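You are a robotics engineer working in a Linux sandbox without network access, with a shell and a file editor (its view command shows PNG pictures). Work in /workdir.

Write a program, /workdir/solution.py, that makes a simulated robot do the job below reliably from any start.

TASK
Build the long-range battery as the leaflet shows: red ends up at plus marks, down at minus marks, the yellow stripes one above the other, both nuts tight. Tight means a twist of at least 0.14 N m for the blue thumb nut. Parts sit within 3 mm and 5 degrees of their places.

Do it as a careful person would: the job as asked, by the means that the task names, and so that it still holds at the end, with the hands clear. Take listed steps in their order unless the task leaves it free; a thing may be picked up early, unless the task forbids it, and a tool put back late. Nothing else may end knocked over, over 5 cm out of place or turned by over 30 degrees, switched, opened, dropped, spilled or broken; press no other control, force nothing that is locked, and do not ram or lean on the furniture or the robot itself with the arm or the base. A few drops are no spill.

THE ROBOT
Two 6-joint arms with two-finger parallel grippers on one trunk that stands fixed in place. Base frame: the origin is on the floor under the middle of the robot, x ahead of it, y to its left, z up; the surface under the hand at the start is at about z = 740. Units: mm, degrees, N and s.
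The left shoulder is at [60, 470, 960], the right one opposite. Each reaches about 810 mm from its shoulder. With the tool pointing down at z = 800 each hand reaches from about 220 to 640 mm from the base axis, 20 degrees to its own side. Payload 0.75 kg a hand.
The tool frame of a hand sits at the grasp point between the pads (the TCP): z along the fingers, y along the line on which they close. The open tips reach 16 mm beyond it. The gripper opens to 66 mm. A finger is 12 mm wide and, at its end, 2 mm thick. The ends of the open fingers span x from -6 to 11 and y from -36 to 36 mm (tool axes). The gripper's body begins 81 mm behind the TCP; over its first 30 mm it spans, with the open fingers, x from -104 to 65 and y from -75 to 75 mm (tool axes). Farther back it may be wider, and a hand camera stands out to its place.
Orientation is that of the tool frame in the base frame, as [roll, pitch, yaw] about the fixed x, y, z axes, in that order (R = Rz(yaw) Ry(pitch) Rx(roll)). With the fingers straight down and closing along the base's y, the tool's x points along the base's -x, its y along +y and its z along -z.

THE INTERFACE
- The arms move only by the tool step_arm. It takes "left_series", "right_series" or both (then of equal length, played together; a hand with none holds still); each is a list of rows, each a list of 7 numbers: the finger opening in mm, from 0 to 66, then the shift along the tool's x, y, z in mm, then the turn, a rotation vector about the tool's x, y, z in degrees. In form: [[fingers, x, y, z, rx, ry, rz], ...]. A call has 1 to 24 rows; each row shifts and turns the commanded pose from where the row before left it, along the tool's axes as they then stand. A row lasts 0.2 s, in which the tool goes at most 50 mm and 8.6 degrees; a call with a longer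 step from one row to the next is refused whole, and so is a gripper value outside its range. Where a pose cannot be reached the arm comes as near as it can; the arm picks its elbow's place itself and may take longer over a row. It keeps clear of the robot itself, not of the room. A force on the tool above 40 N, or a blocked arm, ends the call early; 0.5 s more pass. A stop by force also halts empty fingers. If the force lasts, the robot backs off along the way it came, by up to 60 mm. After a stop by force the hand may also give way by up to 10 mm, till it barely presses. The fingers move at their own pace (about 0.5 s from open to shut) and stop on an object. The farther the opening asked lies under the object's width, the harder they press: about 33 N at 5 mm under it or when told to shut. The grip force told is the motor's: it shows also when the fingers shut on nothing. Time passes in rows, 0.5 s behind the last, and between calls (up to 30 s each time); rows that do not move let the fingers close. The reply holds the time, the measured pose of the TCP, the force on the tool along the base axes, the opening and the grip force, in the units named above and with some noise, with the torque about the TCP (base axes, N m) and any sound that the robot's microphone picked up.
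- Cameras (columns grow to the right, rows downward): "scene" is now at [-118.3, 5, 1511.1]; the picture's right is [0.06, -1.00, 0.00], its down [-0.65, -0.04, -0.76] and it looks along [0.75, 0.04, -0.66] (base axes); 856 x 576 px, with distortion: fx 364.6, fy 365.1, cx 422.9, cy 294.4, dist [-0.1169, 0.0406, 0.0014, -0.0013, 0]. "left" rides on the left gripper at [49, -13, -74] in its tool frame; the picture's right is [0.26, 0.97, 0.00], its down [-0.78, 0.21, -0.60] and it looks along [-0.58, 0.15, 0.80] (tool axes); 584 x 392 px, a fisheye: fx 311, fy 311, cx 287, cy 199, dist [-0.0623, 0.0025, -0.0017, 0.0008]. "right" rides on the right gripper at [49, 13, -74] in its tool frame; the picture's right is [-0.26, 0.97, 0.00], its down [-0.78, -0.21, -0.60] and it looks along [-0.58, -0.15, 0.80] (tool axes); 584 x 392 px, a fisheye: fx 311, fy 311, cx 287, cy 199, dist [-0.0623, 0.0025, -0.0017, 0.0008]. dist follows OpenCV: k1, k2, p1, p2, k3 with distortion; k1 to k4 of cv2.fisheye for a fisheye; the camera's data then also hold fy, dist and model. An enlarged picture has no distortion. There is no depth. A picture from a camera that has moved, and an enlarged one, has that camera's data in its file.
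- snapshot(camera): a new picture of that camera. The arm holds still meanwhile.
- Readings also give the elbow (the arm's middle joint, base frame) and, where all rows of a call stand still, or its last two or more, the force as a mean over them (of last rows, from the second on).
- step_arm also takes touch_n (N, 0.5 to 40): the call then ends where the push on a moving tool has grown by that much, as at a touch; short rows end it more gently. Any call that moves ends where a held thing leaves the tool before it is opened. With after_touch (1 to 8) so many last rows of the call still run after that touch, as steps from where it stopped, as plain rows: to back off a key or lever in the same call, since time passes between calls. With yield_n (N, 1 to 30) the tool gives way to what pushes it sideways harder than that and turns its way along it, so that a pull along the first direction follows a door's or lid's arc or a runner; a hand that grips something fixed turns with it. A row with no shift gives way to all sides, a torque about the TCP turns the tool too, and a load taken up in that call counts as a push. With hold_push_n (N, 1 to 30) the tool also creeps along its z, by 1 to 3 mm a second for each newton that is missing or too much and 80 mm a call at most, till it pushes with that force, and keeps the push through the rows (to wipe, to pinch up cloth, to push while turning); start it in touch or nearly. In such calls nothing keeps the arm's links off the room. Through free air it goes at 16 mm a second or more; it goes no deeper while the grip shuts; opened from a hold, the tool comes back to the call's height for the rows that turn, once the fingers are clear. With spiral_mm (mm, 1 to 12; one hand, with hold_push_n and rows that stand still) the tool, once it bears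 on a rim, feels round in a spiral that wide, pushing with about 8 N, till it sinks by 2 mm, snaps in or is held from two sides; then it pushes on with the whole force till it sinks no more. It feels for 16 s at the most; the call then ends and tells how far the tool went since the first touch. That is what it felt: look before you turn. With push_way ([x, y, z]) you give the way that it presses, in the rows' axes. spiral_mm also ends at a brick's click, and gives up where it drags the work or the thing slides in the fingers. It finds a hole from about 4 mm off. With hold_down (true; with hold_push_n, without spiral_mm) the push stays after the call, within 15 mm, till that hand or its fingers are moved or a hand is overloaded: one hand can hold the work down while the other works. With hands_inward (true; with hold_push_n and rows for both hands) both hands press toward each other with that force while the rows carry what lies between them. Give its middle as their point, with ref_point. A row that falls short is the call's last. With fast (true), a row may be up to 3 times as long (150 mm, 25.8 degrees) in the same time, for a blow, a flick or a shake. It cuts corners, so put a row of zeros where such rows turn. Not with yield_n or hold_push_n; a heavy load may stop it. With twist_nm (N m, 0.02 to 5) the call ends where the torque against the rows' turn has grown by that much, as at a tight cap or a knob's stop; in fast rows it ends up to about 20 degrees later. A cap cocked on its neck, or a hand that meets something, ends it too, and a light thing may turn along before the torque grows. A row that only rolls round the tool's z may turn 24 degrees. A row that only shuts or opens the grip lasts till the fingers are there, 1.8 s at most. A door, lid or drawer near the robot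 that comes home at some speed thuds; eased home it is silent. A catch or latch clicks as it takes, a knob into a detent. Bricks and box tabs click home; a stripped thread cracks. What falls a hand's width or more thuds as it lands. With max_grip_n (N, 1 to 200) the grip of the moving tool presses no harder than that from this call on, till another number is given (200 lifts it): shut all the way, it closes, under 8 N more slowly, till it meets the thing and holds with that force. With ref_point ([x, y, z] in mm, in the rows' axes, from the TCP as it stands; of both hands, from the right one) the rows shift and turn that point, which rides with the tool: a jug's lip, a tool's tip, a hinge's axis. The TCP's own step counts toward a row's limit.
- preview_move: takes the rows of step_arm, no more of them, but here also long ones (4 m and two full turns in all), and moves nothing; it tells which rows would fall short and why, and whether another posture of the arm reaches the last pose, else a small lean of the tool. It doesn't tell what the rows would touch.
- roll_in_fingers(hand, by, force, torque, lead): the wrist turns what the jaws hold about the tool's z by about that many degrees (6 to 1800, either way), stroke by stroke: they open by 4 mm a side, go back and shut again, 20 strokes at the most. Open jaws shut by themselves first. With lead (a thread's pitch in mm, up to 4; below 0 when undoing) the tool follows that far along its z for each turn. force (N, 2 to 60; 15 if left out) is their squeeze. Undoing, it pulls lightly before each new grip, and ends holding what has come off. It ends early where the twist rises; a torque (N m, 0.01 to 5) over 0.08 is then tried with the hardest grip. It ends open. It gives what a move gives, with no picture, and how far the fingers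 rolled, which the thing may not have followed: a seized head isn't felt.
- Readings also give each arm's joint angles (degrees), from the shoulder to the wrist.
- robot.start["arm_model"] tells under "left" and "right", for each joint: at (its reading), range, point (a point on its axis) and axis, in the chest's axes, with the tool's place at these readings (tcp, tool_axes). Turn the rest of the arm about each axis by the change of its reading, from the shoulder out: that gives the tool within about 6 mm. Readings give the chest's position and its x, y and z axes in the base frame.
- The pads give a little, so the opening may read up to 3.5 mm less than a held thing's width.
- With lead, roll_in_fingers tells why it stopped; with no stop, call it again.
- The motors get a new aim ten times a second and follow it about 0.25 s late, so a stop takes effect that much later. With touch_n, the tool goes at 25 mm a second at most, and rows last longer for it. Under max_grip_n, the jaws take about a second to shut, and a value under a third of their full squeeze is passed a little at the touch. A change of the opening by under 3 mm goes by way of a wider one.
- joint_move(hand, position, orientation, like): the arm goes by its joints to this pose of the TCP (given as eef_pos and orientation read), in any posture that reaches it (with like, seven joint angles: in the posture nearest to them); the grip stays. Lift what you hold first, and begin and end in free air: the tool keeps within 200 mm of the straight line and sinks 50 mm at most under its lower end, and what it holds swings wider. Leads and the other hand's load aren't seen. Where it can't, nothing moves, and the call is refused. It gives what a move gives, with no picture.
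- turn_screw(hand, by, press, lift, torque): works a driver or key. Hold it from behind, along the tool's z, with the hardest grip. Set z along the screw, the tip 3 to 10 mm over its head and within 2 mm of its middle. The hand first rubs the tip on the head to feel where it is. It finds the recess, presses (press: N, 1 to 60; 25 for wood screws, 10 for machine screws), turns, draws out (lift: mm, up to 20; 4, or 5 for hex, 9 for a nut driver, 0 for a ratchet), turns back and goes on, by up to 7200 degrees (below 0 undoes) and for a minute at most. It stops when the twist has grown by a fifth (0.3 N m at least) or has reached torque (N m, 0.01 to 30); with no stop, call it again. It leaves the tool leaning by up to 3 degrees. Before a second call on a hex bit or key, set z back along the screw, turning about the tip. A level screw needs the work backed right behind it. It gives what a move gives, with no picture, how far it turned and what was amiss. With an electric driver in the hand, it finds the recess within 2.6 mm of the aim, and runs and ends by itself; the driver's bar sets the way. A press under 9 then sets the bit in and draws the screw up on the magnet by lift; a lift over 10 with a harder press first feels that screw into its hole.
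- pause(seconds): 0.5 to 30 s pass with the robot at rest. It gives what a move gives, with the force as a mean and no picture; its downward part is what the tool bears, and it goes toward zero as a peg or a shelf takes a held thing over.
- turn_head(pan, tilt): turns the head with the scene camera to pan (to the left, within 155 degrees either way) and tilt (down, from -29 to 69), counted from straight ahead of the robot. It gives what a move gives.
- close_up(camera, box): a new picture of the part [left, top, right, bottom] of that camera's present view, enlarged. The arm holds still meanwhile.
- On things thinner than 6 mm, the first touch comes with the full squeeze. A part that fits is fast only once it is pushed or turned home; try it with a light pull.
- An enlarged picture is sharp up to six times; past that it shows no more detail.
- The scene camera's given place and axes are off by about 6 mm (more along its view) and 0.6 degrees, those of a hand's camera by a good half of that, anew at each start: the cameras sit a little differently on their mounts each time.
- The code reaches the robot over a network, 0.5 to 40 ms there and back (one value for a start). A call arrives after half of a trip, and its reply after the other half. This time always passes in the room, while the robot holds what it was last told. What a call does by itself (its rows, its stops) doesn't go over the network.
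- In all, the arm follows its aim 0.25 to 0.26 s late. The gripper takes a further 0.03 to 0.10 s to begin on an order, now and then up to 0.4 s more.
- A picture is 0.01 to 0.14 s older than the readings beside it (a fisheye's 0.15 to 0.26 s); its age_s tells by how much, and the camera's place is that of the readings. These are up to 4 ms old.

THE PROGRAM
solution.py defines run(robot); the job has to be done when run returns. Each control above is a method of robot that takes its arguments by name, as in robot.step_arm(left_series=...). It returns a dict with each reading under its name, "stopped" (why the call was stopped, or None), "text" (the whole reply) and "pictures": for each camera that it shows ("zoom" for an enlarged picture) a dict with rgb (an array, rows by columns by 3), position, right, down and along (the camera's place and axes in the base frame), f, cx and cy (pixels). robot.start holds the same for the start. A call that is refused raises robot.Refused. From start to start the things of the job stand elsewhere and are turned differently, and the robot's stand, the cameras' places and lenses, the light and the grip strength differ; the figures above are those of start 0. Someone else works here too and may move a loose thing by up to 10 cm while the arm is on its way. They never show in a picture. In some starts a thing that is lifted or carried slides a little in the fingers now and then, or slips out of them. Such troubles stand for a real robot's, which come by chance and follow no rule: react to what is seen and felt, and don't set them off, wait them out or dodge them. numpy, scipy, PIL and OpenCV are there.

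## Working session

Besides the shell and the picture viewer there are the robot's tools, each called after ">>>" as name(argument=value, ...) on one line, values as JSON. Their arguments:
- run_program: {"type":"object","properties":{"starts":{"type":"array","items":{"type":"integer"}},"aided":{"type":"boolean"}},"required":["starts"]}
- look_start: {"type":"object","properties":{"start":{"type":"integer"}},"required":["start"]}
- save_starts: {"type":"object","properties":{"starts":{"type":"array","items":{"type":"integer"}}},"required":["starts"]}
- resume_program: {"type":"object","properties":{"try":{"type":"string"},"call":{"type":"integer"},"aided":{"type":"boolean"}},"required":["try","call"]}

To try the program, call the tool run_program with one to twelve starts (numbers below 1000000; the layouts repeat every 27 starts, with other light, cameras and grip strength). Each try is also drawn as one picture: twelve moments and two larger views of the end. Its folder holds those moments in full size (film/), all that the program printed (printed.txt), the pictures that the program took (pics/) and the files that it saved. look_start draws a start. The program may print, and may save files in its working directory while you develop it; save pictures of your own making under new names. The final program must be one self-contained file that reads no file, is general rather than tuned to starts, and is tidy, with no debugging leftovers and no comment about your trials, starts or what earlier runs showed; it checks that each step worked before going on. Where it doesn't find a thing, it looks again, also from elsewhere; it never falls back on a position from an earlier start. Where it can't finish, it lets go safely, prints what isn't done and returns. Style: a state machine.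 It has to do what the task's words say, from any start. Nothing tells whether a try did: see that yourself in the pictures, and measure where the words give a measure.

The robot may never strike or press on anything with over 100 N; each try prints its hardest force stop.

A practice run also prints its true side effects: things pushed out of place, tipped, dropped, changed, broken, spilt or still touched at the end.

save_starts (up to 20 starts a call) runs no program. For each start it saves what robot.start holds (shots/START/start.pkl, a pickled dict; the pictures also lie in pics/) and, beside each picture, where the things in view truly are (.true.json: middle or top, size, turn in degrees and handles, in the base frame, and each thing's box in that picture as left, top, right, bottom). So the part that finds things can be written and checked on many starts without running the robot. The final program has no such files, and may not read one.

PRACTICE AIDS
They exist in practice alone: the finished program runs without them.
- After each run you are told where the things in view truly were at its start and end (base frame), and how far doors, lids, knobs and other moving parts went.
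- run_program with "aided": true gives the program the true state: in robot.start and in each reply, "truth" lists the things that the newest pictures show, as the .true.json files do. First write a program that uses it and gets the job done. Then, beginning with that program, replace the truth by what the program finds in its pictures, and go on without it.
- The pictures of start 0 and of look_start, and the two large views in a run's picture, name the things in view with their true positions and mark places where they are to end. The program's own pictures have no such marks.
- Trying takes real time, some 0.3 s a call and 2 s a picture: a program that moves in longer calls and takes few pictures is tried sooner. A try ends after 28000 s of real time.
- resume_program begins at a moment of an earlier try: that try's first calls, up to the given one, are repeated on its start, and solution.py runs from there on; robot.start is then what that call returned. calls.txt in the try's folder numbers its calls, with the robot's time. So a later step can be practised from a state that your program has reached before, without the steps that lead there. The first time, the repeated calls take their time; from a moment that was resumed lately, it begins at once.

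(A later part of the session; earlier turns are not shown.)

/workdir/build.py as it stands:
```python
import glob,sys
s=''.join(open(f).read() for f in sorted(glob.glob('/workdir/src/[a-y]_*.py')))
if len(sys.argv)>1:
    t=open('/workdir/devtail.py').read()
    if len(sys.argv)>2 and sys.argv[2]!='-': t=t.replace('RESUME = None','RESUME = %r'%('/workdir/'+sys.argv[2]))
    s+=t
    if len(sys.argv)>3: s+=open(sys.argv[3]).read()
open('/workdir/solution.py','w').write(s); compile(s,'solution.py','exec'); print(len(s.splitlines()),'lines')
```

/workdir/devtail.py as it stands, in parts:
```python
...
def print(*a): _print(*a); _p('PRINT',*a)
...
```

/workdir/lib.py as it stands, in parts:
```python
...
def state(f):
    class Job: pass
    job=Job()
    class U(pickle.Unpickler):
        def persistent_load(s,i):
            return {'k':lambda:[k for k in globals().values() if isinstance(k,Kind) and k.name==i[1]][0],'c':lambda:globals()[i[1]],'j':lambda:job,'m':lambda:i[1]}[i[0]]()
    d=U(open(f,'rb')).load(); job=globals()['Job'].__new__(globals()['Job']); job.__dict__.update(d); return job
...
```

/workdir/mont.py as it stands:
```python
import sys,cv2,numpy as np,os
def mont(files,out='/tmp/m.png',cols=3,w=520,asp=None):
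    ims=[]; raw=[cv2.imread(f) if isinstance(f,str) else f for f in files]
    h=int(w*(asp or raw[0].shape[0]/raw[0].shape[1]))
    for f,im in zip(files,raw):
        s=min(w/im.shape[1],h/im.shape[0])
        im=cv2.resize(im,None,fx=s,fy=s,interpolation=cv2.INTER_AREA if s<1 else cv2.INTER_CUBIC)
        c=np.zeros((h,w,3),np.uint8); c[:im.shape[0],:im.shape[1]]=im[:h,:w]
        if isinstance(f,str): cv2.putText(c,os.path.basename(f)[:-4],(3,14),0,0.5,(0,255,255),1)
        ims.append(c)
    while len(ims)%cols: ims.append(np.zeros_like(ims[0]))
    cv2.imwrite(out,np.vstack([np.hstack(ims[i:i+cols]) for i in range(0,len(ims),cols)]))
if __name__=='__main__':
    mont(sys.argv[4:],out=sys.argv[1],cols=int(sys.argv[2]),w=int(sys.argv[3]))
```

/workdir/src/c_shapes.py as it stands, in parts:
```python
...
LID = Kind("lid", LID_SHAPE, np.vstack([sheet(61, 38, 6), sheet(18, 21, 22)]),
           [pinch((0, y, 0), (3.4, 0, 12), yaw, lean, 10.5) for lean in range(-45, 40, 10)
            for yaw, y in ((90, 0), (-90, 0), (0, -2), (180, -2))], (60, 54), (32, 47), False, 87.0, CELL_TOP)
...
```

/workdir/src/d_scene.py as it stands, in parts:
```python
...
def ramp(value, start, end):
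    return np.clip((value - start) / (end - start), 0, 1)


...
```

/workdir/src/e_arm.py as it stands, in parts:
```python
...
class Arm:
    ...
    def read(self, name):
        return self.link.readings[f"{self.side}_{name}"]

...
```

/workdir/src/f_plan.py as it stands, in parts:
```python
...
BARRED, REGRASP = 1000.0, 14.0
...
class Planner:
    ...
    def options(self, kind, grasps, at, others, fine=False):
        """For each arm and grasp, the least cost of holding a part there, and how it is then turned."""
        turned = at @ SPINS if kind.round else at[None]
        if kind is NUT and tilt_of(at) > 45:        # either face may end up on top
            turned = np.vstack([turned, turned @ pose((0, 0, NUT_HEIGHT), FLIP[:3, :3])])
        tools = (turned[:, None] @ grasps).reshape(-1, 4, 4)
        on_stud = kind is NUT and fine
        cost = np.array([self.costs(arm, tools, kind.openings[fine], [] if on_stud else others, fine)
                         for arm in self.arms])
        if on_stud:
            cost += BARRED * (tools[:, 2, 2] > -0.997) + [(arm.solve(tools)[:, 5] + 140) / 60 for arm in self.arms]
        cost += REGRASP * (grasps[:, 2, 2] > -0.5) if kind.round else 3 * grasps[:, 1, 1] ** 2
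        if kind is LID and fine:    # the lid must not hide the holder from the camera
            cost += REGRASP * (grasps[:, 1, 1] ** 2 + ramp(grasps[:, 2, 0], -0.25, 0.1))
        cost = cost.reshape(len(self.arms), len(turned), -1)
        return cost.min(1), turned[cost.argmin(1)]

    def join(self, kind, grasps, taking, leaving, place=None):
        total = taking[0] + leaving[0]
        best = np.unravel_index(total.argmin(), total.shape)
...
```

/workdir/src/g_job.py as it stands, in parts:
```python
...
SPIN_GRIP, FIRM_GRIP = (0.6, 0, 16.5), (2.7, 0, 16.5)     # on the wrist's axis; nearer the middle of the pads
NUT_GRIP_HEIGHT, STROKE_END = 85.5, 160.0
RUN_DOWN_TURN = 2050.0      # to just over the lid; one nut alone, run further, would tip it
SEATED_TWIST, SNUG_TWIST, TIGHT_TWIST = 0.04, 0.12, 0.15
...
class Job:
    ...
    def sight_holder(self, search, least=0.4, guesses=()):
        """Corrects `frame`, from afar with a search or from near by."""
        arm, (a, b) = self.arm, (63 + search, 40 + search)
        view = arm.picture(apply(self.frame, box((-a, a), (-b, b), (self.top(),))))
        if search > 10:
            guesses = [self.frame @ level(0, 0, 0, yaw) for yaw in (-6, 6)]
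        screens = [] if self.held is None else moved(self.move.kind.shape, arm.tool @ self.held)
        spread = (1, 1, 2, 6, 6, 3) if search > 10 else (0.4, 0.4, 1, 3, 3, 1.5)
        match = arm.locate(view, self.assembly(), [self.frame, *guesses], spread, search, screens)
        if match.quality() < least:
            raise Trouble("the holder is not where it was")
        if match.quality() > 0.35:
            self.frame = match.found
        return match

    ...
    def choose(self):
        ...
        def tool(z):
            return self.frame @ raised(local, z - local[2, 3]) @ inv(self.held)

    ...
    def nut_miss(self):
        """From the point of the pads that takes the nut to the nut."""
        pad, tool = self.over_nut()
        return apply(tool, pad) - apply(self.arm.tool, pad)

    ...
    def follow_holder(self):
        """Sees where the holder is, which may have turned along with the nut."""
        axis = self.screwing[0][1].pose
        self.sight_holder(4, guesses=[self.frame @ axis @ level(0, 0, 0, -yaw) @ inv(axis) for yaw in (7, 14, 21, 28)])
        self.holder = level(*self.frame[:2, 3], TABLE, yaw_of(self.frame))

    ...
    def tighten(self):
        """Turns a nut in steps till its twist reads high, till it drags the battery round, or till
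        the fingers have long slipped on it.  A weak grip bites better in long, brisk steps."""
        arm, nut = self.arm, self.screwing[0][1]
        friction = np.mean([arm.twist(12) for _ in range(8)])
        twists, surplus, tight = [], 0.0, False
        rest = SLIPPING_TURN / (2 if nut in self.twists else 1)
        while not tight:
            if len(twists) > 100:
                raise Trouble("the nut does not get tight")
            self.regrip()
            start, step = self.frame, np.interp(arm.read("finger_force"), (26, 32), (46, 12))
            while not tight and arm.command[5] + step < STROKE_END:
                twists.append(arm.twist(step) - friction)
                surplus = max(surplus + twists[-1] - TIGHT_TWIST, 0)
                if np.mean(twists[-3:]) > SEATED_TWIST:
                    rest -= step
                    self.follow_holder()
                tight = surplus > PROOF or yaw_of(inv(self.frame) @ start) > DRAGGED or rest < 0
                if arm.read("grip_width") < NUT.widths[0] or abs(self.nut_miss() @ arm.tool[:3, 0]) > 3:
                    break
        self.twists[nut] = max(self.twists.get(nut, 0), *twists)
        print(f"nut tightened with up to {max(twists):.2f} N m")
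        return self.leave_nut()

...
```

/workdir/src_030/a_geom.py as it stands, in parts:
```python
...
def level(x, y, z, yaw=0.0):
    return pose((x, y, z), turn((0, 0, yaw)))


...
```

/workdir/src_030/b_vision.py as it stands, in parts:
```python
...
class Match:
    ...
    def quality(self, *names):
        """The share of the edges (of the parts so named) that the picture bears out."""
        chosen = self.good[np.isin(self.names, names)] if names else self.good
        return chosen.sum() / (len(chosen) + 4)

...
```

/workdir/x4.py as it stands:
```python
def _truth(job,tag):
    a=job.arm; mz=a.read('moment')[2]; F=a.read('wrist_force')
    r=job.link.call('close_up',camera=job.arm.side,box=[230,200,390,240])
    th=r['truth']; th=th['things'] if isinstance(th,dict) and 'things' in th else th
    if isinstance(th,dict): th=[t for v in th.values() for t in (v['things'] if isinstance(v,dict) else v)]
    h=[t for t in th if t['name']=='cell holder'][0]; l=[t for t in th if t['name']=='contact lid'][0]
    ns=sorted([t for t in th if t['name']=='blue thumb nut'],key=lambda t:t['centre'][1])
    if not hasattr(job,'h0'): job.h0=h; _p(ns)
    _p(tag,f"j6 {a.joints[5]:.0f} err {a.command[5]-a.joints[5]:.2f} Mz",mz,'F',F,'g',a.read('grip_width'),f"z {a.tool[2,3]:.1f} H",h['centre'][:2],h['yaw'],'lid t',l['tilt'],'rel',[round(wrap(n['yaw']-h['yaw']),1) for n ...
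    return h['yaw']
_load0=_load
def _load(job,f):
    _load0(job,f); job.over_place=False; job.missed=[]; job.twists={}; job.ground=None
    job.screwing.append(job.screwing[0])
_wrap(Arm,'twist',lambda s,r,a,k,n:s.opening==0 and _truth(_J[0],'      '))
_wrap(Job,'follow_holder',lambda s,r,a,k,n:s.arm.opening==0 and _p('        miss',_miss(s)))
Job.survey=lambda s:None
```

```bash
cd /workdir; python3 - <<'E'
import re
p='src/g_job.py'; s=open(p).read()
s=s.replace('''        if search > 10:
            guesses = [self.frame @ level(0, 0, 0, yaw) for yaw in (-6, 6)]
''','''        if search > 10:
            guesses = [*guesses, *(self.frame @ level(0, 0, 0, yaw) for yaw in (-6, 6))]
''')
s=s.replace('''        self.sight_holder(4, guesses=[self.frame @ axis @ level(0, 0, 0, -yaw) @ inv(axis) for yaw in (7, 14, 21, 28)])
''','''        guesses = [self.frame @ axis @ level(0, 0, 0, -yaw) @ inv(axis) for yaw in (7, 14, 21, 28)]
        if self.sight_holder(4, 0.0, guesses).quality() < 0.6:
            self.sight_holder(25, 0.4, guesses)
''')
s=s.replace('''            while not tight and arm.command[5] + step < STROKE_END:
''','''            while not tight and arm.command[5] + step < FIRM_STROKE - STROKE_END:
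''')
s=s.replace('''abs(self.nut_miss() @ arm.tool[:3, 0]) > 3:''','''norm(self.nut_miss()[:2]) > 3:''')
s=s.replace('''NUT_GRIP_HEIGHT, STROKE_END = 85.5, 160.0
''','''NUT_GRIP_HEIGHT = 85.5
STROKE_END, FIRM_STROKE = 160.0, 145.0      # in a longer stroke a firm grip would squeeze the nut out
''')
open(p,'w').write(s)
E
python3 build.py dev runs/030_start3/s0668_tighten.pkl x4.py
```

```text
1814 lines
```

>>> resume_program(try="030_start3", call=668, aided=true)

```text
start 3: the program ran to its end; ended at 1330 s after 295 calls; force stops 0; side effects: none; picture: runs/035_start3/film.png
truly, at the start (base frame, mm): cell holder middle [548.0, 39.0, 784.0], turned -81.0 degrees; teal cell middle [347.0, -283.0, 775.0], turned -118.0 degrees; teal cell middle [364.0, -126.0, 780.0], turned -112.0 degrees; teal cell middle [399.0, 244.0, 775.0], turned -43.0 degrees; teal cell middle [396.0, -48.0, 780.0], turned -112.0 degrees; teal cell middle [505.0, 154.0, 775.0], turned -152.0 degrees; teal cell middle [521.0, 256.0, 780.0], turned -78.0 degrees; contact lid middle [692.0, 362.0, 751.0], turned -149.0 degrees; blue thumb nut middle [606.0, -155.0, 747.0], turned -146.0 degrees; blue thumb nut middle [471.0, -268.0, 747.0], turned -6.0 degrees; cell rack middle [380.0, -87.0, 750.0], turned -112.0 degrees
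truly, at the end (base frame, mm): cell holder middle [299.0, 11.0, 784.0], turned -128.0 degrees; teal cell middle [297.0, 43.0, 779.0], turned -112.0 degrees; teal cell middle [282.0, 24.0, 779.0], turned 140.0 degrees; teal cell middle [266.0, 4.0, 779.0], turned 173.0 degrees; contact lid middle [299.0, 10.0, 825.0], turned -128.0 degrees; blue thumb nut middle [336.0, 44.0, 827.0], turned -59.0 degrees; blue thumb nut middle [276.0, -34.0, 827.0], turned 144.0 degrees; cell rack middle [379.0, -89.0, 750.0], turned -112.0 degrees; cell rack middle [512.0, 297.0, 750.0], turned -79.0 degrees
nut tightened with up to 0.20 N m
nut tightened with up to 0.15 N m
nut tightened with up to 0.15 N m
```

```bash
cd /workdir; grep -E "j6|PRINT|STATE" runs/035*/dev.txt | cut -c1-200 | head -90
```

```text
#1 t1044 STATE tighten right
#21 t1061        j6 -118 err 0.88 Mz 0.19 F [-1.2, -0.3, -0.3] g 17.7 z 838.9 H [290.0, 24.0] -96.0 lid t 0 rel [1.0, 72.0]
#25 t1063        j6 -76 err 1.10 Mz 0.2 F [-1.3, 0.0, -0.5] g 17.7 z 838.9 H [290.0, 23.0] -97.0 lid t 0 rel [-39.0, 71.0]
#29 t1066        j6 -33 err 0.69 Mz 0.23 F [-1.9, -1.2, 0.4] g 17.5 z 839.3 H [289.0, 22.0] -99.0 lid t 0 rel [-52.0, 71.0]
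#41 t1078        j6 -117 err 0.93 Mz 0.14 F [0.0, 2.7, -0.7] g 17.7 z 838.4 H [289.0, 22.0] -100.0 lid t 0 rel [-70.0, 72.0]
#45 t1081        j6 -72 err 1.09 Mz 0.2 F [2.5, 4.7, -1.2] g 17.7 z 838.3 H [295.0, 21.0] -110.0 lid t 0 rel [-72.0, 72.0]
#49 t1083        j6 -28 err 0.77 Mz 0.22 F [1.2, 3.4, -0.6] g 17.7 z 838.3 H [295.0, 21.0] -110.0 lid t 0 rel [-74.0, 72.0]
#59 t1093        j6 -117 err 1.17 Mz 0.2 F [1.7, 4.1, -0.1] g 17.7 z 838.5 H [295.0, 20.0] -110.0 lid t 0 rel [-76.0, 71.0]
#63 t1096        j6 -72 err 0.65 Mz 0.27 F [0.6, 3.5, 0.1] g 17.7 z 838.4 H [296.0, 18.0] -113.0 lid t 0 rel [-77.0, 71.0]
#67 t1099        j6 -28 err 1.07 Mz 0.19 F [1.3, 2.3, 0.5] g 17.7 z 838.6 H [296.0, 17.0] -114.0 lid t 0 rel [-78.0, 71.0]
#79 t1110        j6 -115 err 1.04 Mz 0.2 F [0.4, 4.2, -0.4] g 17.7 z 838.2 H [295.0, 17.0] -116.0 lid t 0 rel [-79.0, 72.0]
#83 t1113        j6 -69 err 1.15 Mz 0.16 F [2.3, 4.8, -0.4] g 17.5 z 838.4 H [295.0, 15.0] -118.0 lid t 0 rel [-80.0, 72.0]
#87 t1116        j6 -23 err 1.08 Mz 0.2 F [1.6, 3.5, 0.3] g 17.5 z 838.5 H [296.0, 15.0] -118.0 lid t 0 rel [-81.0, 71.0]
#99 t1128        j6 -115 err 1.06 Mz 0.2 F [1.8, 4.6, -0.3] g 17.5 z 838.1 H [295.0, 14.0] -119.0 lid t 0 rel [-81.0, 72.0]
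#101 t1129 PRINT nut tightened with up to 0.20 N m
#106 t1135 STATE reach_nut right
#116 t1160 STATE tighten left
#131 t1172        j6 -115 err 0.79 Mz 0.17 F [2.4, 0.1, 0.0] g 17.5 z 839.3 H [295.0, 14.0] -119.0 lid t 0 rel [-81.0, 72.0]
#135 t1175        j6 -69 err 0.90 Mz 0.16 F [2.5, -2.4, -0.3] g 17.7 z 840.3 H [294.0, 15.0] -118.0 lid t 0 rel [-82.0, 71.0]
#139 t1178        j6 -23 err 0.92 Mz 0.2 F [-1.7, 0.0, -0.3] g 17.5 z 840.3 H [294.0, 15.0] -118.0 lid t 0 rel [-81.0, 71.0]
#154 t1192        j6 -115 err 0.92 Mz 0.19 F [3.8, -2.4, 0.2] g 17.5 z 839.6 H [294.0, 15.0] -118.0 lid t 0 rel [-81.0, 71.0]
#158 t1195        j6 -69 err 0.95 Mz 0.18 F [3.8, -5.4, 0.1] g 17.7 z 839.9 H [293.0, 16.0] -118.0 lid t 1 rel [-81.0, 71.0]
#162 t1198        j6 -23 err 1.41 Mz 0.22 F [2.5, -4.5, -0.7] g 17.7 z 839.9 H [293.0, 17.0] -117.0 lid t 0 rel [-81.0, 71.0]
#172 t1208        j6 -115 err 0.98 Mz 0.17 F [2.5, -4.3, 0.9] g 17.7 z 839.3 H [292.0, 18.0] -116.0 lid t 0 rel [-82.0, 70.0]
#176 t1210        j6 -69 err 1.13 Mz 0.16 F [1.8, -1.3, 0.3] g 17.7 z 839.5 H [292.0, 19.0] -116.0 lid t 0 rel [-81.0, 70.0]
#180 t1213        j6 -23 err 0.99 Mz 0.21 F [2.0, -4.3, 0.4] g 17.7 z 839.7 H [292.0, 19.0] -115.0 lid t 0 rel [-82.0, 70.0]
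#195 t1228        j6 -115 err 0.79 Mz 0.17 F [2.0, -0.7, 0.4] g 17.7 z 842.3 H [291.0, 20.0] -115.0 lid t 0 rel [-82.0, 70.0]
#199 t1230        j6 -69 err 1.07 Mz 0.22 F [4.2, -6.5, -0.1] g 17.7 z 842.0 H [291.0, 20.0] -114.0 lid t 0 rel [-82.0, 69.0]
#203 t1233        j6 -23 err 1.14 Mz 0.22 F [1.6, -3.4, 0.1] g 17.7 z 842.4 H [290.0, 21.0] -114.0 lid t 0 rel [-82.0, 69.0]
#205 t1234 PRINT nut tightened with up to 0.15 N m
#210 t1241 STATE reach_nut left
#220 t1266 STATE tighten right
#240 t1282        j6 -115 err 0.73 Mz 0.18 F [0.2, 2.2, -0.1] g 17.5 z 840.3 H [290.0, 21.0] -114.0 lid t 0 rel [-83.0, 69.0]
#255 t1295        j6 -117 err 1.09 Mz 0.22 F [0.0, 2.1, -0.3] g 17.5 z 840.8 H [290.0, 21.0] -114.0 lid t 0 rel [-84.0, 69.0]
#259 t1298        j6 -73 err 0.72 Mz 0.18 F [0.9, 1.5, 0.1] g 17.5 z 840.9 H [292.0, 18.0] -117.0 lid t 0 rel [-85.0, 70.0]
#263 t1300        j6 -30 err 0.98 Mz 0.22 F [0.4, 2.1, -0.5] g 17.5 z 841.0 H [292.0, 17.0] -118.0 lid t 0 rel [-85.0, 70.0]
#278 t1315        j6 -116 err 1.07 Mz 0.19 F [1.3, 6.1, 0.8] g 17.5 z 839.9 H [292.0, 17.0] -118.0 lid t 0 rel [-86.0, 70.0]
#282 t1317        j6 -70 err 1.11 Mz 0.15 F [0.9, 3.2, -0.1] g 17.7 z 839.8 H [299.0, 11.0] -128.0 lid t 0 rel [-86.0, 70.0]
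#286 t1320        j6 -24 err 0.76 Mz 0.15 F [0.4, 1.9, 0.3] g 17.7 z 840.1 H [299.0, 11.0] -128.0 lid t 0 rel [-88.0, 69.0]
#290 t1323 PRINT nut tightened with up to 0.15 N m
```

```bash
cd /workdir; cp -r src src_036; python3 build.py dev
```

```text
1797 lines
```

>>> run_program(starts=[1,2,3,4])

```text
start 1: the program ran to its end; ended at 40 s after 46 calls; force stops 0; side effects: none; picture: runs/036_start1/film.png
truly, at the start (base frame, mm): cell holder middle [541.0, 38.0, 784.0], turned 16.0 degrees; teal cell middle [332.0, -186.0, 775.0], turned -66.0 degrees; teal cell middle [371.0, -77.0, 780.0], turned -65.0 degrees; teal cell middle [358.0, 296.0, 775.0], turned -29.0 degrees; teal cell middle [335.0, -1.0, 780.0], turned -65.0 degrees; teal cell middle [590.0, 142.0, 775.0], turned 123.0 degrees; teal cell middle [476.0, 163.0, 780.0], turned -103.0 degrees; contact lid middle [602.0, 494.0, 751.0], turned -89.0 degrees; blue thumb nut middle [630.0, -71.0, 747.0], turned -178.0 degrees; blue thumb nut middle [552.0, -200.0, 747.0], turned -46.0 degrees; cell rack middle [485.0, 204.0, 750.0], turned -103.0 degrees; cell rack middle [353.0, -39.0, 750.0], turned -65.0 degrees; leaflet middle [808.0, 101.0, 873.0], turned -90.0 degrees
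truly, at the end (base frame, mm): cell holder middle [541.0, 38.0, 784.0], turned 16.0 degrees; teal cell middle [332.0, -186.0, 775.0], turned -66.0 degrees; teal cell middle [371.0, -77.0, 780.0], turned -65.0 degrees; teal cell middle [358.0, 296.0, 775.0], turned -29.0 degrees; teal cell middle [335.0, -1.0, 780.0], turned -65.0 degrees; teal cell middle [590.0, 142.0, 775.0], turned 123.0 degrees; teal cell middle [476.0, 163.0, 780.0], turned -103.0 degrees; contact lid middle [602.0, 494.0, 751.0], turned -89.0 degrees; blue thumb nut middle [630.0, -71.0, 747.0], turned -178.0 degrees; blue thumb nut middle [552.0, -200.0, 747.0], turned -46.0 degrees; flight stack plate middle [403.0, -698.0, 751.0], turned -87.0 degrees; blue motor arm middle [405.0, -781.0, 760.0], turned 4.0 degrees; cell rack middle [485.0, 204.0, 750.0], turned -103.0 degrees; red motor arm middle [400.0, -853.0, 760.0], turned 2.0 degrees
choose: operands could not be broadcast together with shapes (2,264) (11,) (2,264) 
choose: operands could not be broadcast together with shapes (2,264) (11,) (2,264) 
choose: operands could not be broadcast together with shapes (2,264) (11,) (2,264) 
choose: operands could not be broadcast together with shapes (2,264) (11,) (2,264) 
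choose: operands could not be broadcast together with shapes (2,264) (11,) (2,264) 
choose: operands could not be broadcast together with shapes (2,264) (11,) (2,264) 
choose: operands could not be broadcast together with shapes (2,264) (11,) (2,264) 
choose: operands could not be broadcast together with shapes (2,264) (11,) (2,264) 
choose: operands could not be broadcast together with shapes (2,264) (11,) (2,264) 
choose: operands could not be broadcast together with shapes (2,264) (11,) (2,264) 
choose: operands could not be broadcast together with shapes (2,264) (11,) (2,264) 
choose: operands could not be broadcast together with shapes (2,264) (11,) (2,264) 
not done: building a red-up cell in, building a red-up cell in, building a red-up cell in, building a red-down cell in, building a red-down cell in, building a red-down cell in, building a lid in, building a nut in, building a nut in, tightening the nuts

start 2: the program ran to its end; ended at 41 s after 46 calls; force stops 0; side effects: none; picture: runs/036_start2/film.png
truly, at the start (base frame, mm): cell holder middle [557.0, 11.0, 784.0], turned 21.0 degrees; teal cell middle [457.0, -303.0, 775.0], turned 72.0 degrees; teal cell middle [524.0, -216.0, 780.0], turned -59.0 degrees; teal cell middle [709.0, 270.0, 775.0], turned -4.0 degrees; teal cell middle [481.0, -144.0, 780.0], turned -59.0 degrees; teal cell middle [398.0, 24.0, 775.0], turned -122.0 degrees; teal cell middle [471.0, 140.0, 780.0], turned -90.0 degrees; contact lid middle [423.0, 441.0, 751.0], turned -90.0 degrees; blue thumb nut middle [530.0, -80.0, 747.0], turned 113.0 degrees; blue thumb nut middle [602.0, -305.0, 747.0], turned -91.0 degrees; cell rack middle [471.0, 182.0, 750.0], turned -90.0 degrees; cell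 rack middle [503.0, -180.0, 750.0], turned -59.0 degrees
truly, at the end (base frame, mm): cell holder middle [557.0, 11.0, 784.0], turned 21.0 degrees; teal cell middle [457.0, -303.0, 775.0], turned 72.0 degrees; teal cell middle [524.0, -216.0, 780.0], turned -59.0 degrees; teal cell middle [709.0, 270.0, 775.0], turned -4.0 degrees; teal cell middle [481.0, -144.0, 780.0], turned -59.0 degrees; teal cell middle [398.0, 24.0, 775.0], turned -122.0 degrees; teal cell middle [471.0, 140.0, 780.0], turned -90.0 degrees; contact lid middle [423.0, 441.0, 751.0], turned -90.0 degrees; blue thumb nut middle [530.0, -80.0, 747.0], turned 113.0 degrees; blue thumb nut middle [602.0, -305.0, 747.0], turned -91.0 degrees; flight stack plate middle [453.0, -748.0, 751.0], turned -87.0 degrees; cell rack middle [471.0, 182.0, 750.0], turned -90.0 degrees; cell rack middle [503.0, -180.0, 750.0], turned -59.0 degrees; blue motor arm middle [455.0, -831.0, 760.0], turned 4.0 degrees
choose: operands could not be broadcast together with shapes (2,264) (11,) (2,264) 
choose: operands could not be broadcast together with shapes (2,264) (11,) (2,264) 
choose: operands could not be broadcast together with shapes (2,264) (11,) (2,264) 
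choose: operands could not be broadcast together with shapes (2,264) (11,) (2,264) 
choose: operands could not be broadcast together with shapes (2,264) (11,) (2,264) 
choose: operands could not be broadcast together with shapes (2,264) (11,) (2,264) 
choose: operands could not be broadcast together with shapes (2,264) (11,) (2,264) 
choose: operands could not be broadcast together with shapes (2,264) (11,) (2,264) 
choose: operands could not be broadcast together with shapes (2,264) (11,) (2,264) 
choose: operands could not be broadcast together with shapes (2,264) (11,) (2,264) 
choose: operands could not be broadcast together with shapes (2,264) (11,) (2,264) 
choose: operands could not be broadcast together with shapes (2,264) (11,) (2,264) 
not done: building a red-up cell in, building a red-up cell in, building a red-up cell in, building a red-down cell in, building a red-down cell in, building a red-down cell in, building a lid in, building a nut in, building a nut in, tightening the nuts

start 3: the program ran to its end; ended at 41 s after 46 calls; force stops 0; side effects: none; picture: runs/036_start3/film.png
truly, at the start (base frame, mm): cell holder middle [548.0, 39.0, 784.0], turned -81.0 degrees; teal cell middle [347.0, -283.0, 775.0], turned -118.0 degrees; teal cell middle [364.0, -126.0, 780.0], turned -112.0 degrees; teal cell middle [399.0, 244.0, 775.0], turned -43.0 degrees; teal cell middle [396.0, -48.0, 780.0], turned -112.0 degrees; teal cell middle [505.0, 154.0, 775.0], turned -152.0 degrees; teal cell middle [521.0, 256.0, 780.0], turned -78.0 degrees; contact lid middle [692.0, 362.0, 751.0], turned -149.0 degrees; blue thumb nut middle [606.0, -155.0, 747.0], turned -146.0 degrees; blue thumb nut middle [471.0, -268.0, 747.0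], turned -6.0 degrees; cell rack middle [380.0, -87.0, 750.0], turned -112.0 degrees
truly, at the end (base frame, mm): cell holder middle [548.0, 39.0, 784.0], turned -81.0 degrees; teal cell middle [347.0, -283.0, 775.0], turned -118.0 degrees; teal cell middle [364.0, -126.0, 780.0], turned -112.0 degrees; teal cell middle [399.0, 244.0, 775.0], turned -43.0 degrees; teal cell middle [396.0, -48.0, 780.0], turned -112.0 degrees; teal cell middle [505.0, 154.0, 775.0], turned -152.0 degrees; teal cell middle [521.0, 256.0, 780.0], turned -78.0 degrees; contact lid middle [692.0, 362.0, 751.0], turned -149.0 degrees; blue thumb nut middle [606.0, -155.0, 747.0], turned -146.0 degrees; blue thumb nut middle [471.0, -268.0, 747.0], turned -6.0 degrees; flight stack plate middle [403.0, -698.0, 751.0], turned -87.0 degrees; cell rack middle [512.0, 297.0, 750.0], turned -78.0 degrees; blue motor arm middle [405.0, -781.0, 760.0], turned 4.0 degrees; red motor arm middle [400.0, -853.0, 760.0], turned 2.0 degrees
choose: operands could not be broadcast together with shapes (2,264) (11,) (2,264) 
choose: operands could not be broadcast together with shapes (2,264) (11,) (2,264) 
choose: operands could not be broadcast together with shapes (2,264) (11,) (2,264) 
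choose: operands could not be broadcast together with shapes (2,264) (11,) (2,264) 
choose: operands could not be broadcast together with shapes (2,264) (11,) (2,264) 
choose: operands could not be broadcast together with shapes (2,264) (11,) (2,264) 
choose: operands could not be broadcast together with shapes (2,264) (11,) (2,264) 
choose: operands could not be broadcast together with shapes (2,264) (11,) (2,264) 
choose: operands could not be broadcast together with shapes (2,264) (11,) (2,264) 
choose: operands could not be broadcast together with shapes (2,264) (11,) (2,264) 
choose: operands could not be broadcast together with shapes (2,264) (11,) (2,264) 
choose: operands could not be broadcast together with shapes (2,264) (11,) (2,264) 
not done: building a red-up cell in, building a red-up cell in, building a red-up cell in, building a red-down cell in, building a red-down cell in, building a red-down cell in, building a lid in, building a nut in, building a nut in, tightening the nuts

start 4: the program ran to its end; ended at 42 s after 46 calls; force stops 0; side effects: none; picture: runs/036_start4/film.png
truly, at the start (base frame, mm): cell holder middle [580.0, 89.0, 784.0], turned -74.0 degrees; teal cell middle [377.0, -204.0, 775.0], turned 84.0 degrees; teal cell middle [432.0, -103.0, 780.0], turned -115.0 degrees; teal cell middle [471.0, 124.0, 775.0], turned -74.0 degrees; teal cell middle [468.0, -27.0, 780.0], turned -115.0 degrees; teal cell middle [452.0, 546.0, 775.0], turned -166.0 degrees; teal cell middle [349.0, 163.0, 780.0], turned -121.0 degrees; contact lid middle [568.0, 357.0, 751.0], turned -129.0 degrees; blue thumb nut middle [619.0, -108.0, 747.0], turned 96.0 degrees; blue thumb nut middle [357.0, -285.0, 747.0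], turned 106.0 degrees; cell rack middle [450.0, -65.0, 750.0], turned -115.0 degrees; cell rack middle [371.0, 199.0, 750.0], turned -121.0 degrees
truly, at the end (base frame, mm): cell holder middle [580.0, 89.0, 784.0], turned -74.0 degrees; teal cell middle [377.0, -204.0, 775.0], turned 84.0 degrees; teal cell middle [432.0, -103.0, 780.0], turned -115.0 degrees; teal cell middle [471.0, 124.0, 775.0], turned -74.0 degrees; teal cell middle [468.0, -27.0, 780.0], turned -115.0 degrees; teal cell middle [452.0, 546.0, 775.0], turned -166.0 degrees; teal cell middle [349.0, 163.0, 780.0], turned -121.0 degrees; contact lid middle [568.0, 357.0, 751.0], turned -129.0 degrees; blue thumb nut middle [619.0, -108.0, 747.0], turned 96.0 degrees; blue thumb nut middle [357.0, -285.0, 747.0], turned 106.0 degrees; flight stack plate middle [403.0, -698.0, 751.0], turned -87.0 degrees; blue motor arm middle [405.0, -781.0, 760.0], turned 4.0 degrees; cell rack middle [371.0, 199.0, 750.0], turned -121.0 degrees; red motor arm middle [400.0, -853.0, 760.0], turned 2.0 degrees
choose: operands could not be broadcast together with shapes (2,264) (11,) (2,264) 
choose: operands could not be broadcast together with shapes (2,264) (11,) (2,264) 
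choose: operands could not be broadcast together with shapes (2,264) (11,) (2,264) 
choose: operands could not be broadcast together with shapes (2,264) (11,) (2,264) 
choose: operands could not be broadcast together with shapes (2,264) (11,) (2,264) 
choose: operands could not be broadcast together with shapes (2,264) (11,) (2,264) 
choose: operands could not be broadcast together with shapes (2,264) (11,) (2,264) 
choose: operands could not be broadcast together with shapes (2,264) (11,) (2,264) 
choose: operands could not be broadcast together with shapes (2,264) (11,) (2,264) 
choose: operands could not be broadcast together with shapes (2,264) (11,) (2,264) 
choose: operands could not be broadcast together with shapes (2,264) (11,) (2,264) 
choose: operands could not be broadcast together with shapes (2,264) (11,) (2,264) 
not done: building a red-up cell in, building a red-up cell in, building a red-up cell in, building a red-down cell in, building a red-down cell in, building a red-down cell in, building a lid in, building a nut in, building a nut in, tightening the nuts
```

```bash
cd /workdir; python3 - <<'E'
p='src/f_plan.py'; s=open(p).read()
old=s[s.index("        cost += REGRASP * (grasps[:, 2, 2] > -0.5)"):s.index("        return cost.min(1), turned")]
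new='''        cost = cost.reshape(len(self.arms), len(turned), -1)
        cost += REGRASP * (grasps[:, 2, 2] > -0.5) if kind.round else 3 * grasps[:, 1, 1] ** 2
        if kind is LID and fine:    # the lid must not hide the holder from the camera
            cost += REGRASP * (grasps[:, 1, 1] ** 2 + ramp(grasps[:, 2, 0], -0.25, 0.1))
'''
s=s.replace(old,new); open(p,'w').write(s)
E
diff src_030/f_plan.py src/f_plan.py; ls runs/030_start0/*.pkl | head -80 | xargs -n1 basename | tr '\n' ' '
```

```text
63a64,65
>         if kind is NUT and tilt_of(at) > 45:        # either face may end up on top
>             turned = np.vstack([turned, turned @ pose((0, 0, NUT_HEIGHT), FLIP[:3, :3])])
70,71c72,73
<         if not kind.round:
<             cost += 3 * grasps[:, 1, 1] ** 2
---
>         cost = cost.reshape(len(self.arms), len(turned), -1)
>         cost += REGRASP * (grasps[:, 2, 2] > -0.5) if kind.round else 3 * grasps[:, 1, 1] ** 2
74d75
<         cost = cost.reshape(len(self.arms), len(turned), -1)
146c147
<         if kind is not RED_DOWN:
---
>         if kind is not RED_DOWN or not places:
172c173,174
<         staying = self.outlook(loose, holder, built, steps) + 30 * ramp(value_at(self.ground.room, holder[:3, 3]), 60, 30)
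---
>         at_edge = ramp(value_at(self.ground.room, holder[:3, 3]), 60, 30)
>         staying = self.outlook(loose, holder, built, steps) + 30 * at_edge
log.pkl s0000_prepare.pkl s0010_survey.pkl s0012_calibrate.pkl s0012_choose.pkl s0023_choose.pkl s0023_fetch.pkl s0031_carry.pkl s0032_recover.pkl s0034_survey.pkl s0039_choose.pkl s0039_fetch.pkl s0047_carry.pkl s0049_set_down.pkl s0054_survey.pkl s0058_calibrate.pkl s0058_choose.pkl s0070_choose.pkl s0070_fetch.pkl s0078_carry.pkl s0081_insert.pkl s0094_survey.pkl s0098_choose.pkl s0098_fetch.pkl s0106_carry.pkl s0109_insert.pkl s0124_survey.pkl s0128_choose.pkl s0128_fetch.pkl s0136_carry.pkl s0139_insert.pkl s0168_survey.pkl s0173_choose.pkl s0173_fetch.pkl s0181_carry.pkl s0184_insert.pkl s0200_survey.pkl s0205_choose.pkl s0205_fetch.pkl s0213_carry.pkl s0216_insert.pkl s0228_survey.pkl s0233_choose.pkl s0233_fetch.pkl s0241_carry.pkl s0244_insert.pkl s0280_survey.pkl s0285_choose.pkl s0285_fetch.pkl s0293_recover.pkl s0295_survey.pkl s0299_choose.pkl s0299_fetch.pkl s0307_carry.pkl s0311_insert.pkl s0330_survey.pkl s0336_choose.pkl s0336_fetch.pkl s0345_carry.pkl s0348_set_down.pkl s0353_survey.pkl s0358_choose.pkl s0358_fetch.pkl s0366_carry.pkl s0370_insert.pkl s0404_start_nut.pkl s0405_run_down.pkl s0409_recover.pkl s0411_survey.pkl s0416_choose.pkl s0416_reach_nut.pkl s0421_run_down.pkl s0468_survey.pkl s0473_calibrate.pkl s0473_choose.pkl s0485_choose.pkl s0485_fetch.pkl s0494_carry.pkl s0497_set_down.pkl s0502_survey.pkl 
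```

```bash
cd /workdir; cat > t22.py <<'E'
from lib import *
import time
for f in sorted(glob.glob('runs/030_start[05]/s*_choose.pkl')):
    j=state(f); j.missed=[]; j.over_place=False
    if j.held is not None or j.screwing: continue
    t=time.time()
    try: r=j.choose()
    except Trouble as e: print(f,'T',e); continue
    m=j.move
    print(f,r.__name__,m and (m.kind.name,m.arm.side,round(m.cost,1),m.place is not None),round(time.time()-t,1))
E
python3 t22.py; python3 build.py dev
```

```text
runs/030_start0/s0012_choose.pkl calibrate ('holder', 'left', np.float64(88.8), False) 5.6
runs/030_start0/s0023_choose.pkl fetch ('holder', 'left', np.float64(87.6), False) 5.3
runs/030_start0/s0039_choose.pkl fetch ('holder', 'left', np.float64(99.7), False) 5.5
runs/030_start0/s0058_choose.pkl calibrate ('red-up cell', 'left', np.float64(1.0), True) 6.0
runs/030_start0/s0070_choose.pkl fetch ('red-up cell', 'left', np.float64(1.0), True) 0.0
runs/030_start0/s0098_choose.pkl fetch ('red-up cell', 'left', np.float64(0.3), True) 0.0
runs/030_start0/s0128_choose.pkl fetch ('red-up cell', 'left', np.float64(2.3), True) 0.0
runs/030_start0/s0173_choose.pkl fetch ('red-down cell', 'left', np.float64(1.4), True) 0.1
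runs/030_start0/s0205_choose.pkl fetch ('red-down cell', 'left', np.float64(1.4), True) 0.0
runs/030_start0/s0233_choose.pkl fetch ('red-down cell', 'left', np.float64(1.5), True) 0.0
runs/030_start0/s0285_choose.pkl fetch ('lid', 'left', np.float64(1.7), True) 0.0
runs/030_start0/s0299_choose.pkl fetch ('lid', 'left', np.float64(4.6), True) 0.0
runs/030_start0/s0336_choose.pkl fetch ('nut', 'left', np.float64(24.8), False) 0.2
runs/030_start0/s0358_choose.pkl fetch ('nut', 'left', np.float64(0.8), True) 0.0
runs/030_start0/s0473_choose.pkl calibrate ('nut', 'right', np.float64(26.3), False) 0.2
runs/030_start0/s0485_choose.pkl fetch ('nut', 'right', np.float64(25.0), False) 0.2
runs/030_start0/s0507_choose.pkl fetch ('nut', 'left', np.float64(0.8), True) 0.0
runs/030_start0/s0746_choose.pkl inspect ('nut', 'left', np.float64(0.8), True) 0.0
runs/030_start5/s0012_choose.pkl calibrate ('holder', 'left', np.float64(38.6), False) 5.6
runs/030_start5/s0024_choose.pkl fetch ('holder', 'left', np.float64(43.3), False) 5.6
runs/030_start5/s0045_choose.pkl calibrate ('red-up cell', 'left', np.float64(0.3), True) 5.6
runs/030_start5/s0056_choose.pkl fetch ('red-up cell', 'left', np.float64(0.3), True) 0.0
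runs/030_start5/s0102_choose.pkl fetch ('red-up cell', 'left', np.float64(1.6), True) 0.0
runs/030_start5/s0241_choose.pkl calibrate ('red-up cell', 'right', np.float64(7.3), True) 0.0
runs/030_start5/s0252_choose.pkl fetch ('red-up cell', 'right', np.float64(7.7), True) 0.0
runs/030_start5/s0280_choose.pkl fetch ('red-down cell', 'right', np.float64(1.3), True) 0.1
runs/030_start5/s0321_choose.pkl fetch ('red-down cell', 'right', np.float64(3.2), True) 0.0
runs/030_start5/s0350_choose.pkl fetch ('red-down cell', 'left', np.float64(9.8), True) 0.0
runs/030_start5/s0387_choose.pkl fetch ('lid', 'left', np.float64(1.1), True) 0.0
runs/030_start5/s0419_choose.pkl fetch ('nut', 'right', np.float64(0.8), True) 0.0
runs/030_start5/s0504_choose.pkl fetch ('nut', 'right', np.float64(0.8), True) 0.0
runs/030_start5/s0759_choose.pkl inspect ('nut', 'right', np.float64(0.8), True) 0.0
1797 lines
```

>>> run_program(starts=[1,2,3,4])

```text
start 1: the program ran to its end; ended at 1196 s after 886 calls; force stops 0; side effects: none; picture: runs/037_start1/film.png
truly, at the start (base frame, mm): cell holder middle [541.0, 38.0, 784.0], turned 16.0 degrees; teal cell middle [332.0, -186.0, 775.0], turned -66.0 degrees; teal cell middle [371.0, -77.0, 780.0], turned -65.0 degrees; teal cell middle [358.0, 296.0, 775.0], turned -29.0 degrees; teal cell middle [335.0, -1.0, 780.0], turned -65.0 degrees; teal cell middle [590.0, 142.0, 775.0], turned 123.0 degrees; teal cell middle [476.0, 163.0, 780.0], turned -103.0 degrees; contact lid middle [602.0, 494.0, 751.0], turned -89.0 degrees; blue thumb nut middle [630.0, -71.0, 747.0], turned -178.0 degrees; blue thumb nut middle [552.0, -200.0, 747.0], turned -46.0 degrees; cell rack middle [485.0, 204.0, 750.0], turned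 -103.0 degrees; cell rack middle [353.0, -39.0, 750.0], turned -65.0 degrees; leaflet middle [808.0, 101.0, 873.0], turned -90.0 degrees
truly, at the end (base frame, mm): cell holder middle [298.0, 175.0, 784.0], turned -162.0 degrees; teal cell middle [268.0, 188.0, 779.0], turned -169.0 degrees; teal cell middle [291.0, 195.0, 779.0], turned -101.0 degrees; teal cell middle [304.0, 154.0, 779.0], turned -163.0 degrees; teal cell middle [315.0, 203.0, 779.0], turned 122.0 degrees; contact lid middle [298.0, 174.0, 825.0], turned -162.0 degrees; blue thumb nut middle [347.0, 181.0, 827.0], turned -41.0 degrees; blue thumb nut middle [254.0, 151.0, 827.0], turned -7.0 degrees; flight stack plate middle [403.0, -698.0, 751.0], turned -87.0 degrees; blue motor arm middle [405.0, -781.0, 760.0], turned 4.0 degrees; cell rack middle [484.0, 205.0, 750.0], turned -104.0 degrees
red-up cell built in
red-up cell built in
red-up cell built in
red-down cell built in
red-down cell built in
red-down cell built in
lid built in
nut built in
nut run down by 2049 degrees
nut built in
nut run down by 2049 degrees
tighten: stopped in row 1 (left hand): the held thing left the tool; the commanded pose is now the measured one
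nut tightened with up to 0.16 N m
nut tightened with up to 0.19 N m
nut tightened with up to 0.16 N m
the battery is built

start 2: the program ran to its end; ended at 215 s after 106 calls; force stops 0; side effects: none; picture: runs/037_start2/film.png
truly, at the start (base frame, mm): cell holder middle [557.0, 11.0, 784.0], turned 21.0 degrees; teal cell middle [457.0, -303.0, 775.0], turned 72.0 degrees; teal cell middle [524.0, -216.0, 780.0], turned -59.0 degrees; teal cell middle [709.0, 270.0, 775.0], turned -4.0 degrees; teal cell middle [481.0, -144.0, 780.0], turned -59.0 degrees; teal cell middle [398.0, 24.0, 775.0], turned -122.0 degrees; teal cell middle [471.0, 140.0, 780.0], turned -90.0 degrees; contact lid middle [423.0, 441.0, 751.0], turned -90.0 degrees; blue thumb nut middle [530.0, -80.0, 747.0], turned 113.0 degrees; blue thumb nut middle [602.0, -305.0, 747.0], turned -91.0 degrees; cell rack middle [471.0, 182.0, 750.0], turned -90.0 degrees; cell rack middle [503.0, -180.0, 750.0], turned -59.0 degrees
truly, at the end (base frame, mm): cell holder middle [324.0, -14.0, 784.0], turned -82.0 degrees; teal cell middle [457.0, -303.0, 775.0], turned 72.0 degrees; teal cell middle [524.0, -216.0, 780.0], turned -59.0 degrees; teal cell middle [709.0, 270.0, 775.0], turned -4.0 degrees; teal cell middle [481.0, -144.0, 780.0], turned -59.0 degrees; teal cell middle [376.0, 47.0, 750.0], turned -128.0 degrees; teal cell middle [471.0, 140.0, 780.0], turned -90.0 degrees; contact lid middle [423.0, 441.0, 751.0], turned -90.0 degrees; blue thumb nut middle [530.0, -80.0, 747.0], turned 113.0 degrees; blue thumb nut middle [602.0, -305.0, 747.0], turned -91.0 degrees; flight stack plate middle [453.0, -748.0, 751.0], turned -87.0 degrees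; cell rack middle [471.0, 182.0, 750.0], turned -90.0 degrees; cell rack middle [503.0, -180.0, 750.0], turned -59.0 degrees; blue motor arm middle [455.0, -831.0, 760.0], turned 4.0 degrees
set_down: something lies under the holder
set_down: something lies under the holder
set_down: something lies under the holder
set_down: something lies under the holder
set_down: something lies under the holder
set_down: something lies under the holder
set_down: something lies under the holder
set_down: something lies under the holder
set_down: something lies under the holder
set_down: something lies under the holder
set_down: something lies under the holder
set_down: something lies under the holder
not done: building a red-up cell in, building a red-up cell in, building a red-up cell in, building a red-down cell in, building a red-down cell in, building a red-down cell in, building a lid in, building a nut in, building a nut in, tightening the nuts

start 3: the program ran to its end; ended at 1105 s after 809 calls; force stops 0; side effects: none; picture: runs/037_start3/film.png
truly, at the start (base frame, mm): cell holder middle [548.0, 39.0, 784.0], turned -81.0 degrees; teal cell middle [347.0, -283.0, 775.0], turned -118.0 degrees; teal cell middle [364.0, -126.0, 780.0], turned -112.0 degrees; teal cell middle [399.0, 244.0, 775.0], turned -43.0 degrees; teal cell middle [396.0, -48.0, 780.0], turned -112.0 degrees; teal cell middle [505.0, 154.0, 775.0], turned -152.0 degrees; teal cell middle [521.0, 256.0, 780.0], turned -78.0 degrees; contact lid middle [692.0, 362.0, 751.0], turned -149.0 degrees; blue thumb nut middle [606.0, -155.0, 747.0], turned -146.0 degrees; blue thumb nut middle [471.0, -268.0, 747.0], turned -6.0 degrees; cell rack middle [380.0, -87.0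, 750.0], turned -112.0 degrees
truly, at the end (base frame, mm): cell holder middle [283.0, 26.0, 784.0], turned -126.0 degrees; teal cell middle [286.0, -7.0, 779.0], turned -123.0 degrees; teal cell middle [280.0, 59.0, 779.0], turned -110.0 degrees; teal cell middle [315.0, 34.0, 779.0], turned -108.0 degrees; teal cell middle [301.0, 13.0, 779.0], turned -112.0 degrees; teal cell middle [265.0, 39.0, 779.0], turned 142.0 degrees; teal cell middle [251.0, 18.0, 779.0], turned 177.0 degrees; contact lid middle [283.0, 26.0, 825.0], turned -125.0 degrees; blue thumb nut middle [319.0, 60.0, 827.0], turned -83.0 degrees; blue thumb nut middle [261.0, -19.0, 827.0], turned 162.0 degrees; flight stack plate middle [403.0, -698.0, 751.0], turned -87.0 degrees; cell rack middle [512.0, 297.0, 750.0], turned -79.0 degrees; blue motor arm middle [405.0, -781.0, 760.0], turned 4.0 degrees; red motor arm middle [400.0, -853.0, 760.0], turned 2.0 degrees
red-up cell built in
red-up cell built in
red-up cell built in
red-down cell built in
red-down cell built in
red-down cell built in
lid built in
nut built in
nut run down by 2049 degrees
nut built in
nut run down by 2049 degrees
nut tightened with up to 0.21 N m
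nut tightened with up to 0.20 N m
nut tightened with up to 0.21 N m
the battery is built

start 4: the program ran to its end; ended at 1252 s after 928 calls; force stops 0; side effects: none; picture: runs/037_start4/film.png
truly, at the start (base frame, mm): cell holder middle [580.0, 89.0, 784.0], turned -74.0 degrees; teal cell middle [377.0, -204.0, 775.0], turned 84.0 degrees; teal cell middle [432.0, -103.0, 780.0], turned -115.0 degrees; teal cell middle [471.0, 124.0, 775.0], turned -74.0 degrees; teal cell middle [468.0, -27.0, 780.0], turned -115.0 degrees; teal cell middle [452.0, 546.0, 775.0], turned -166.0 degrees; teal cell middle [349.0, 163.0, 780.0], turned -121.0 degrees; contact lid middle [568.0, 357.0, 751.0], turned -129.0 degrees; blue thumb nut middle [619.0, -108.0, 747.0], turned 96.0 degrees; blue thumb nut middle [357.0, -285.0, 747.0], turned 106.0 degrees; cell rack middle [450.0, -65.0, 750.0], turned -115.0 degrees; cell rack middle [371.0, 199.0, 750.0], turned -121.0 degrees
truly, at the end (base frame, mm): cell holder middle [330.0, -1.0, 784.0], turned -156.0 degrees; teal cell middle [316.0, -31.0, 779.0], turned 48.0 degrees; teal cell middle [339.0, -21.0, 779.0], turned -123.0 degrees; teal cell middle [362.0, -11.0, 779.0], turned -155.0 degrees; teal cell middle [344.0, 29.0, 779.0], turned -124.0 degrees; teal cell middle [321.0, 19.0, 779.0], turned 98.0 degrees; teal cell middle [298.0, 9.0, 779.0], turned 130.0 degrees; contact lid middle [330.0, -1.0, 825.0], turned -155.0 degrees; blue thumb nut middle [379.0, 10.0, 827.0], turned -167.0 degrees; blue thumb nut middle [289.0, -29.0, 827.0], turned 151.0 degrees; flight stack plate middle [403.0, -698.0, 751.0], turned -87.0 degrees; cell rack middle [371.0, 199.0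, 750.0], turned -121.0 degrees; blue motor arm middle [405.0, -781.0, 760.0], turned 4.0 degrees; red motor arm middle [400.0, -853.0, 760.0], turned 2.0 degrees
red-up cell built in
red-up cell built in
red-up cell built in
red-down cell built in
red-down cell built in
red-down cell built in
lid built in
fetch: the nut is not where it was
nut built in
nut run down by 2049 degrees
nut built in
nut run down by 2049 degrees
nut tightened with up to 0.20 N m
nut tightened with up to 0.17 N m
nut tightened with up to 0.16 N m
the battery is built
```

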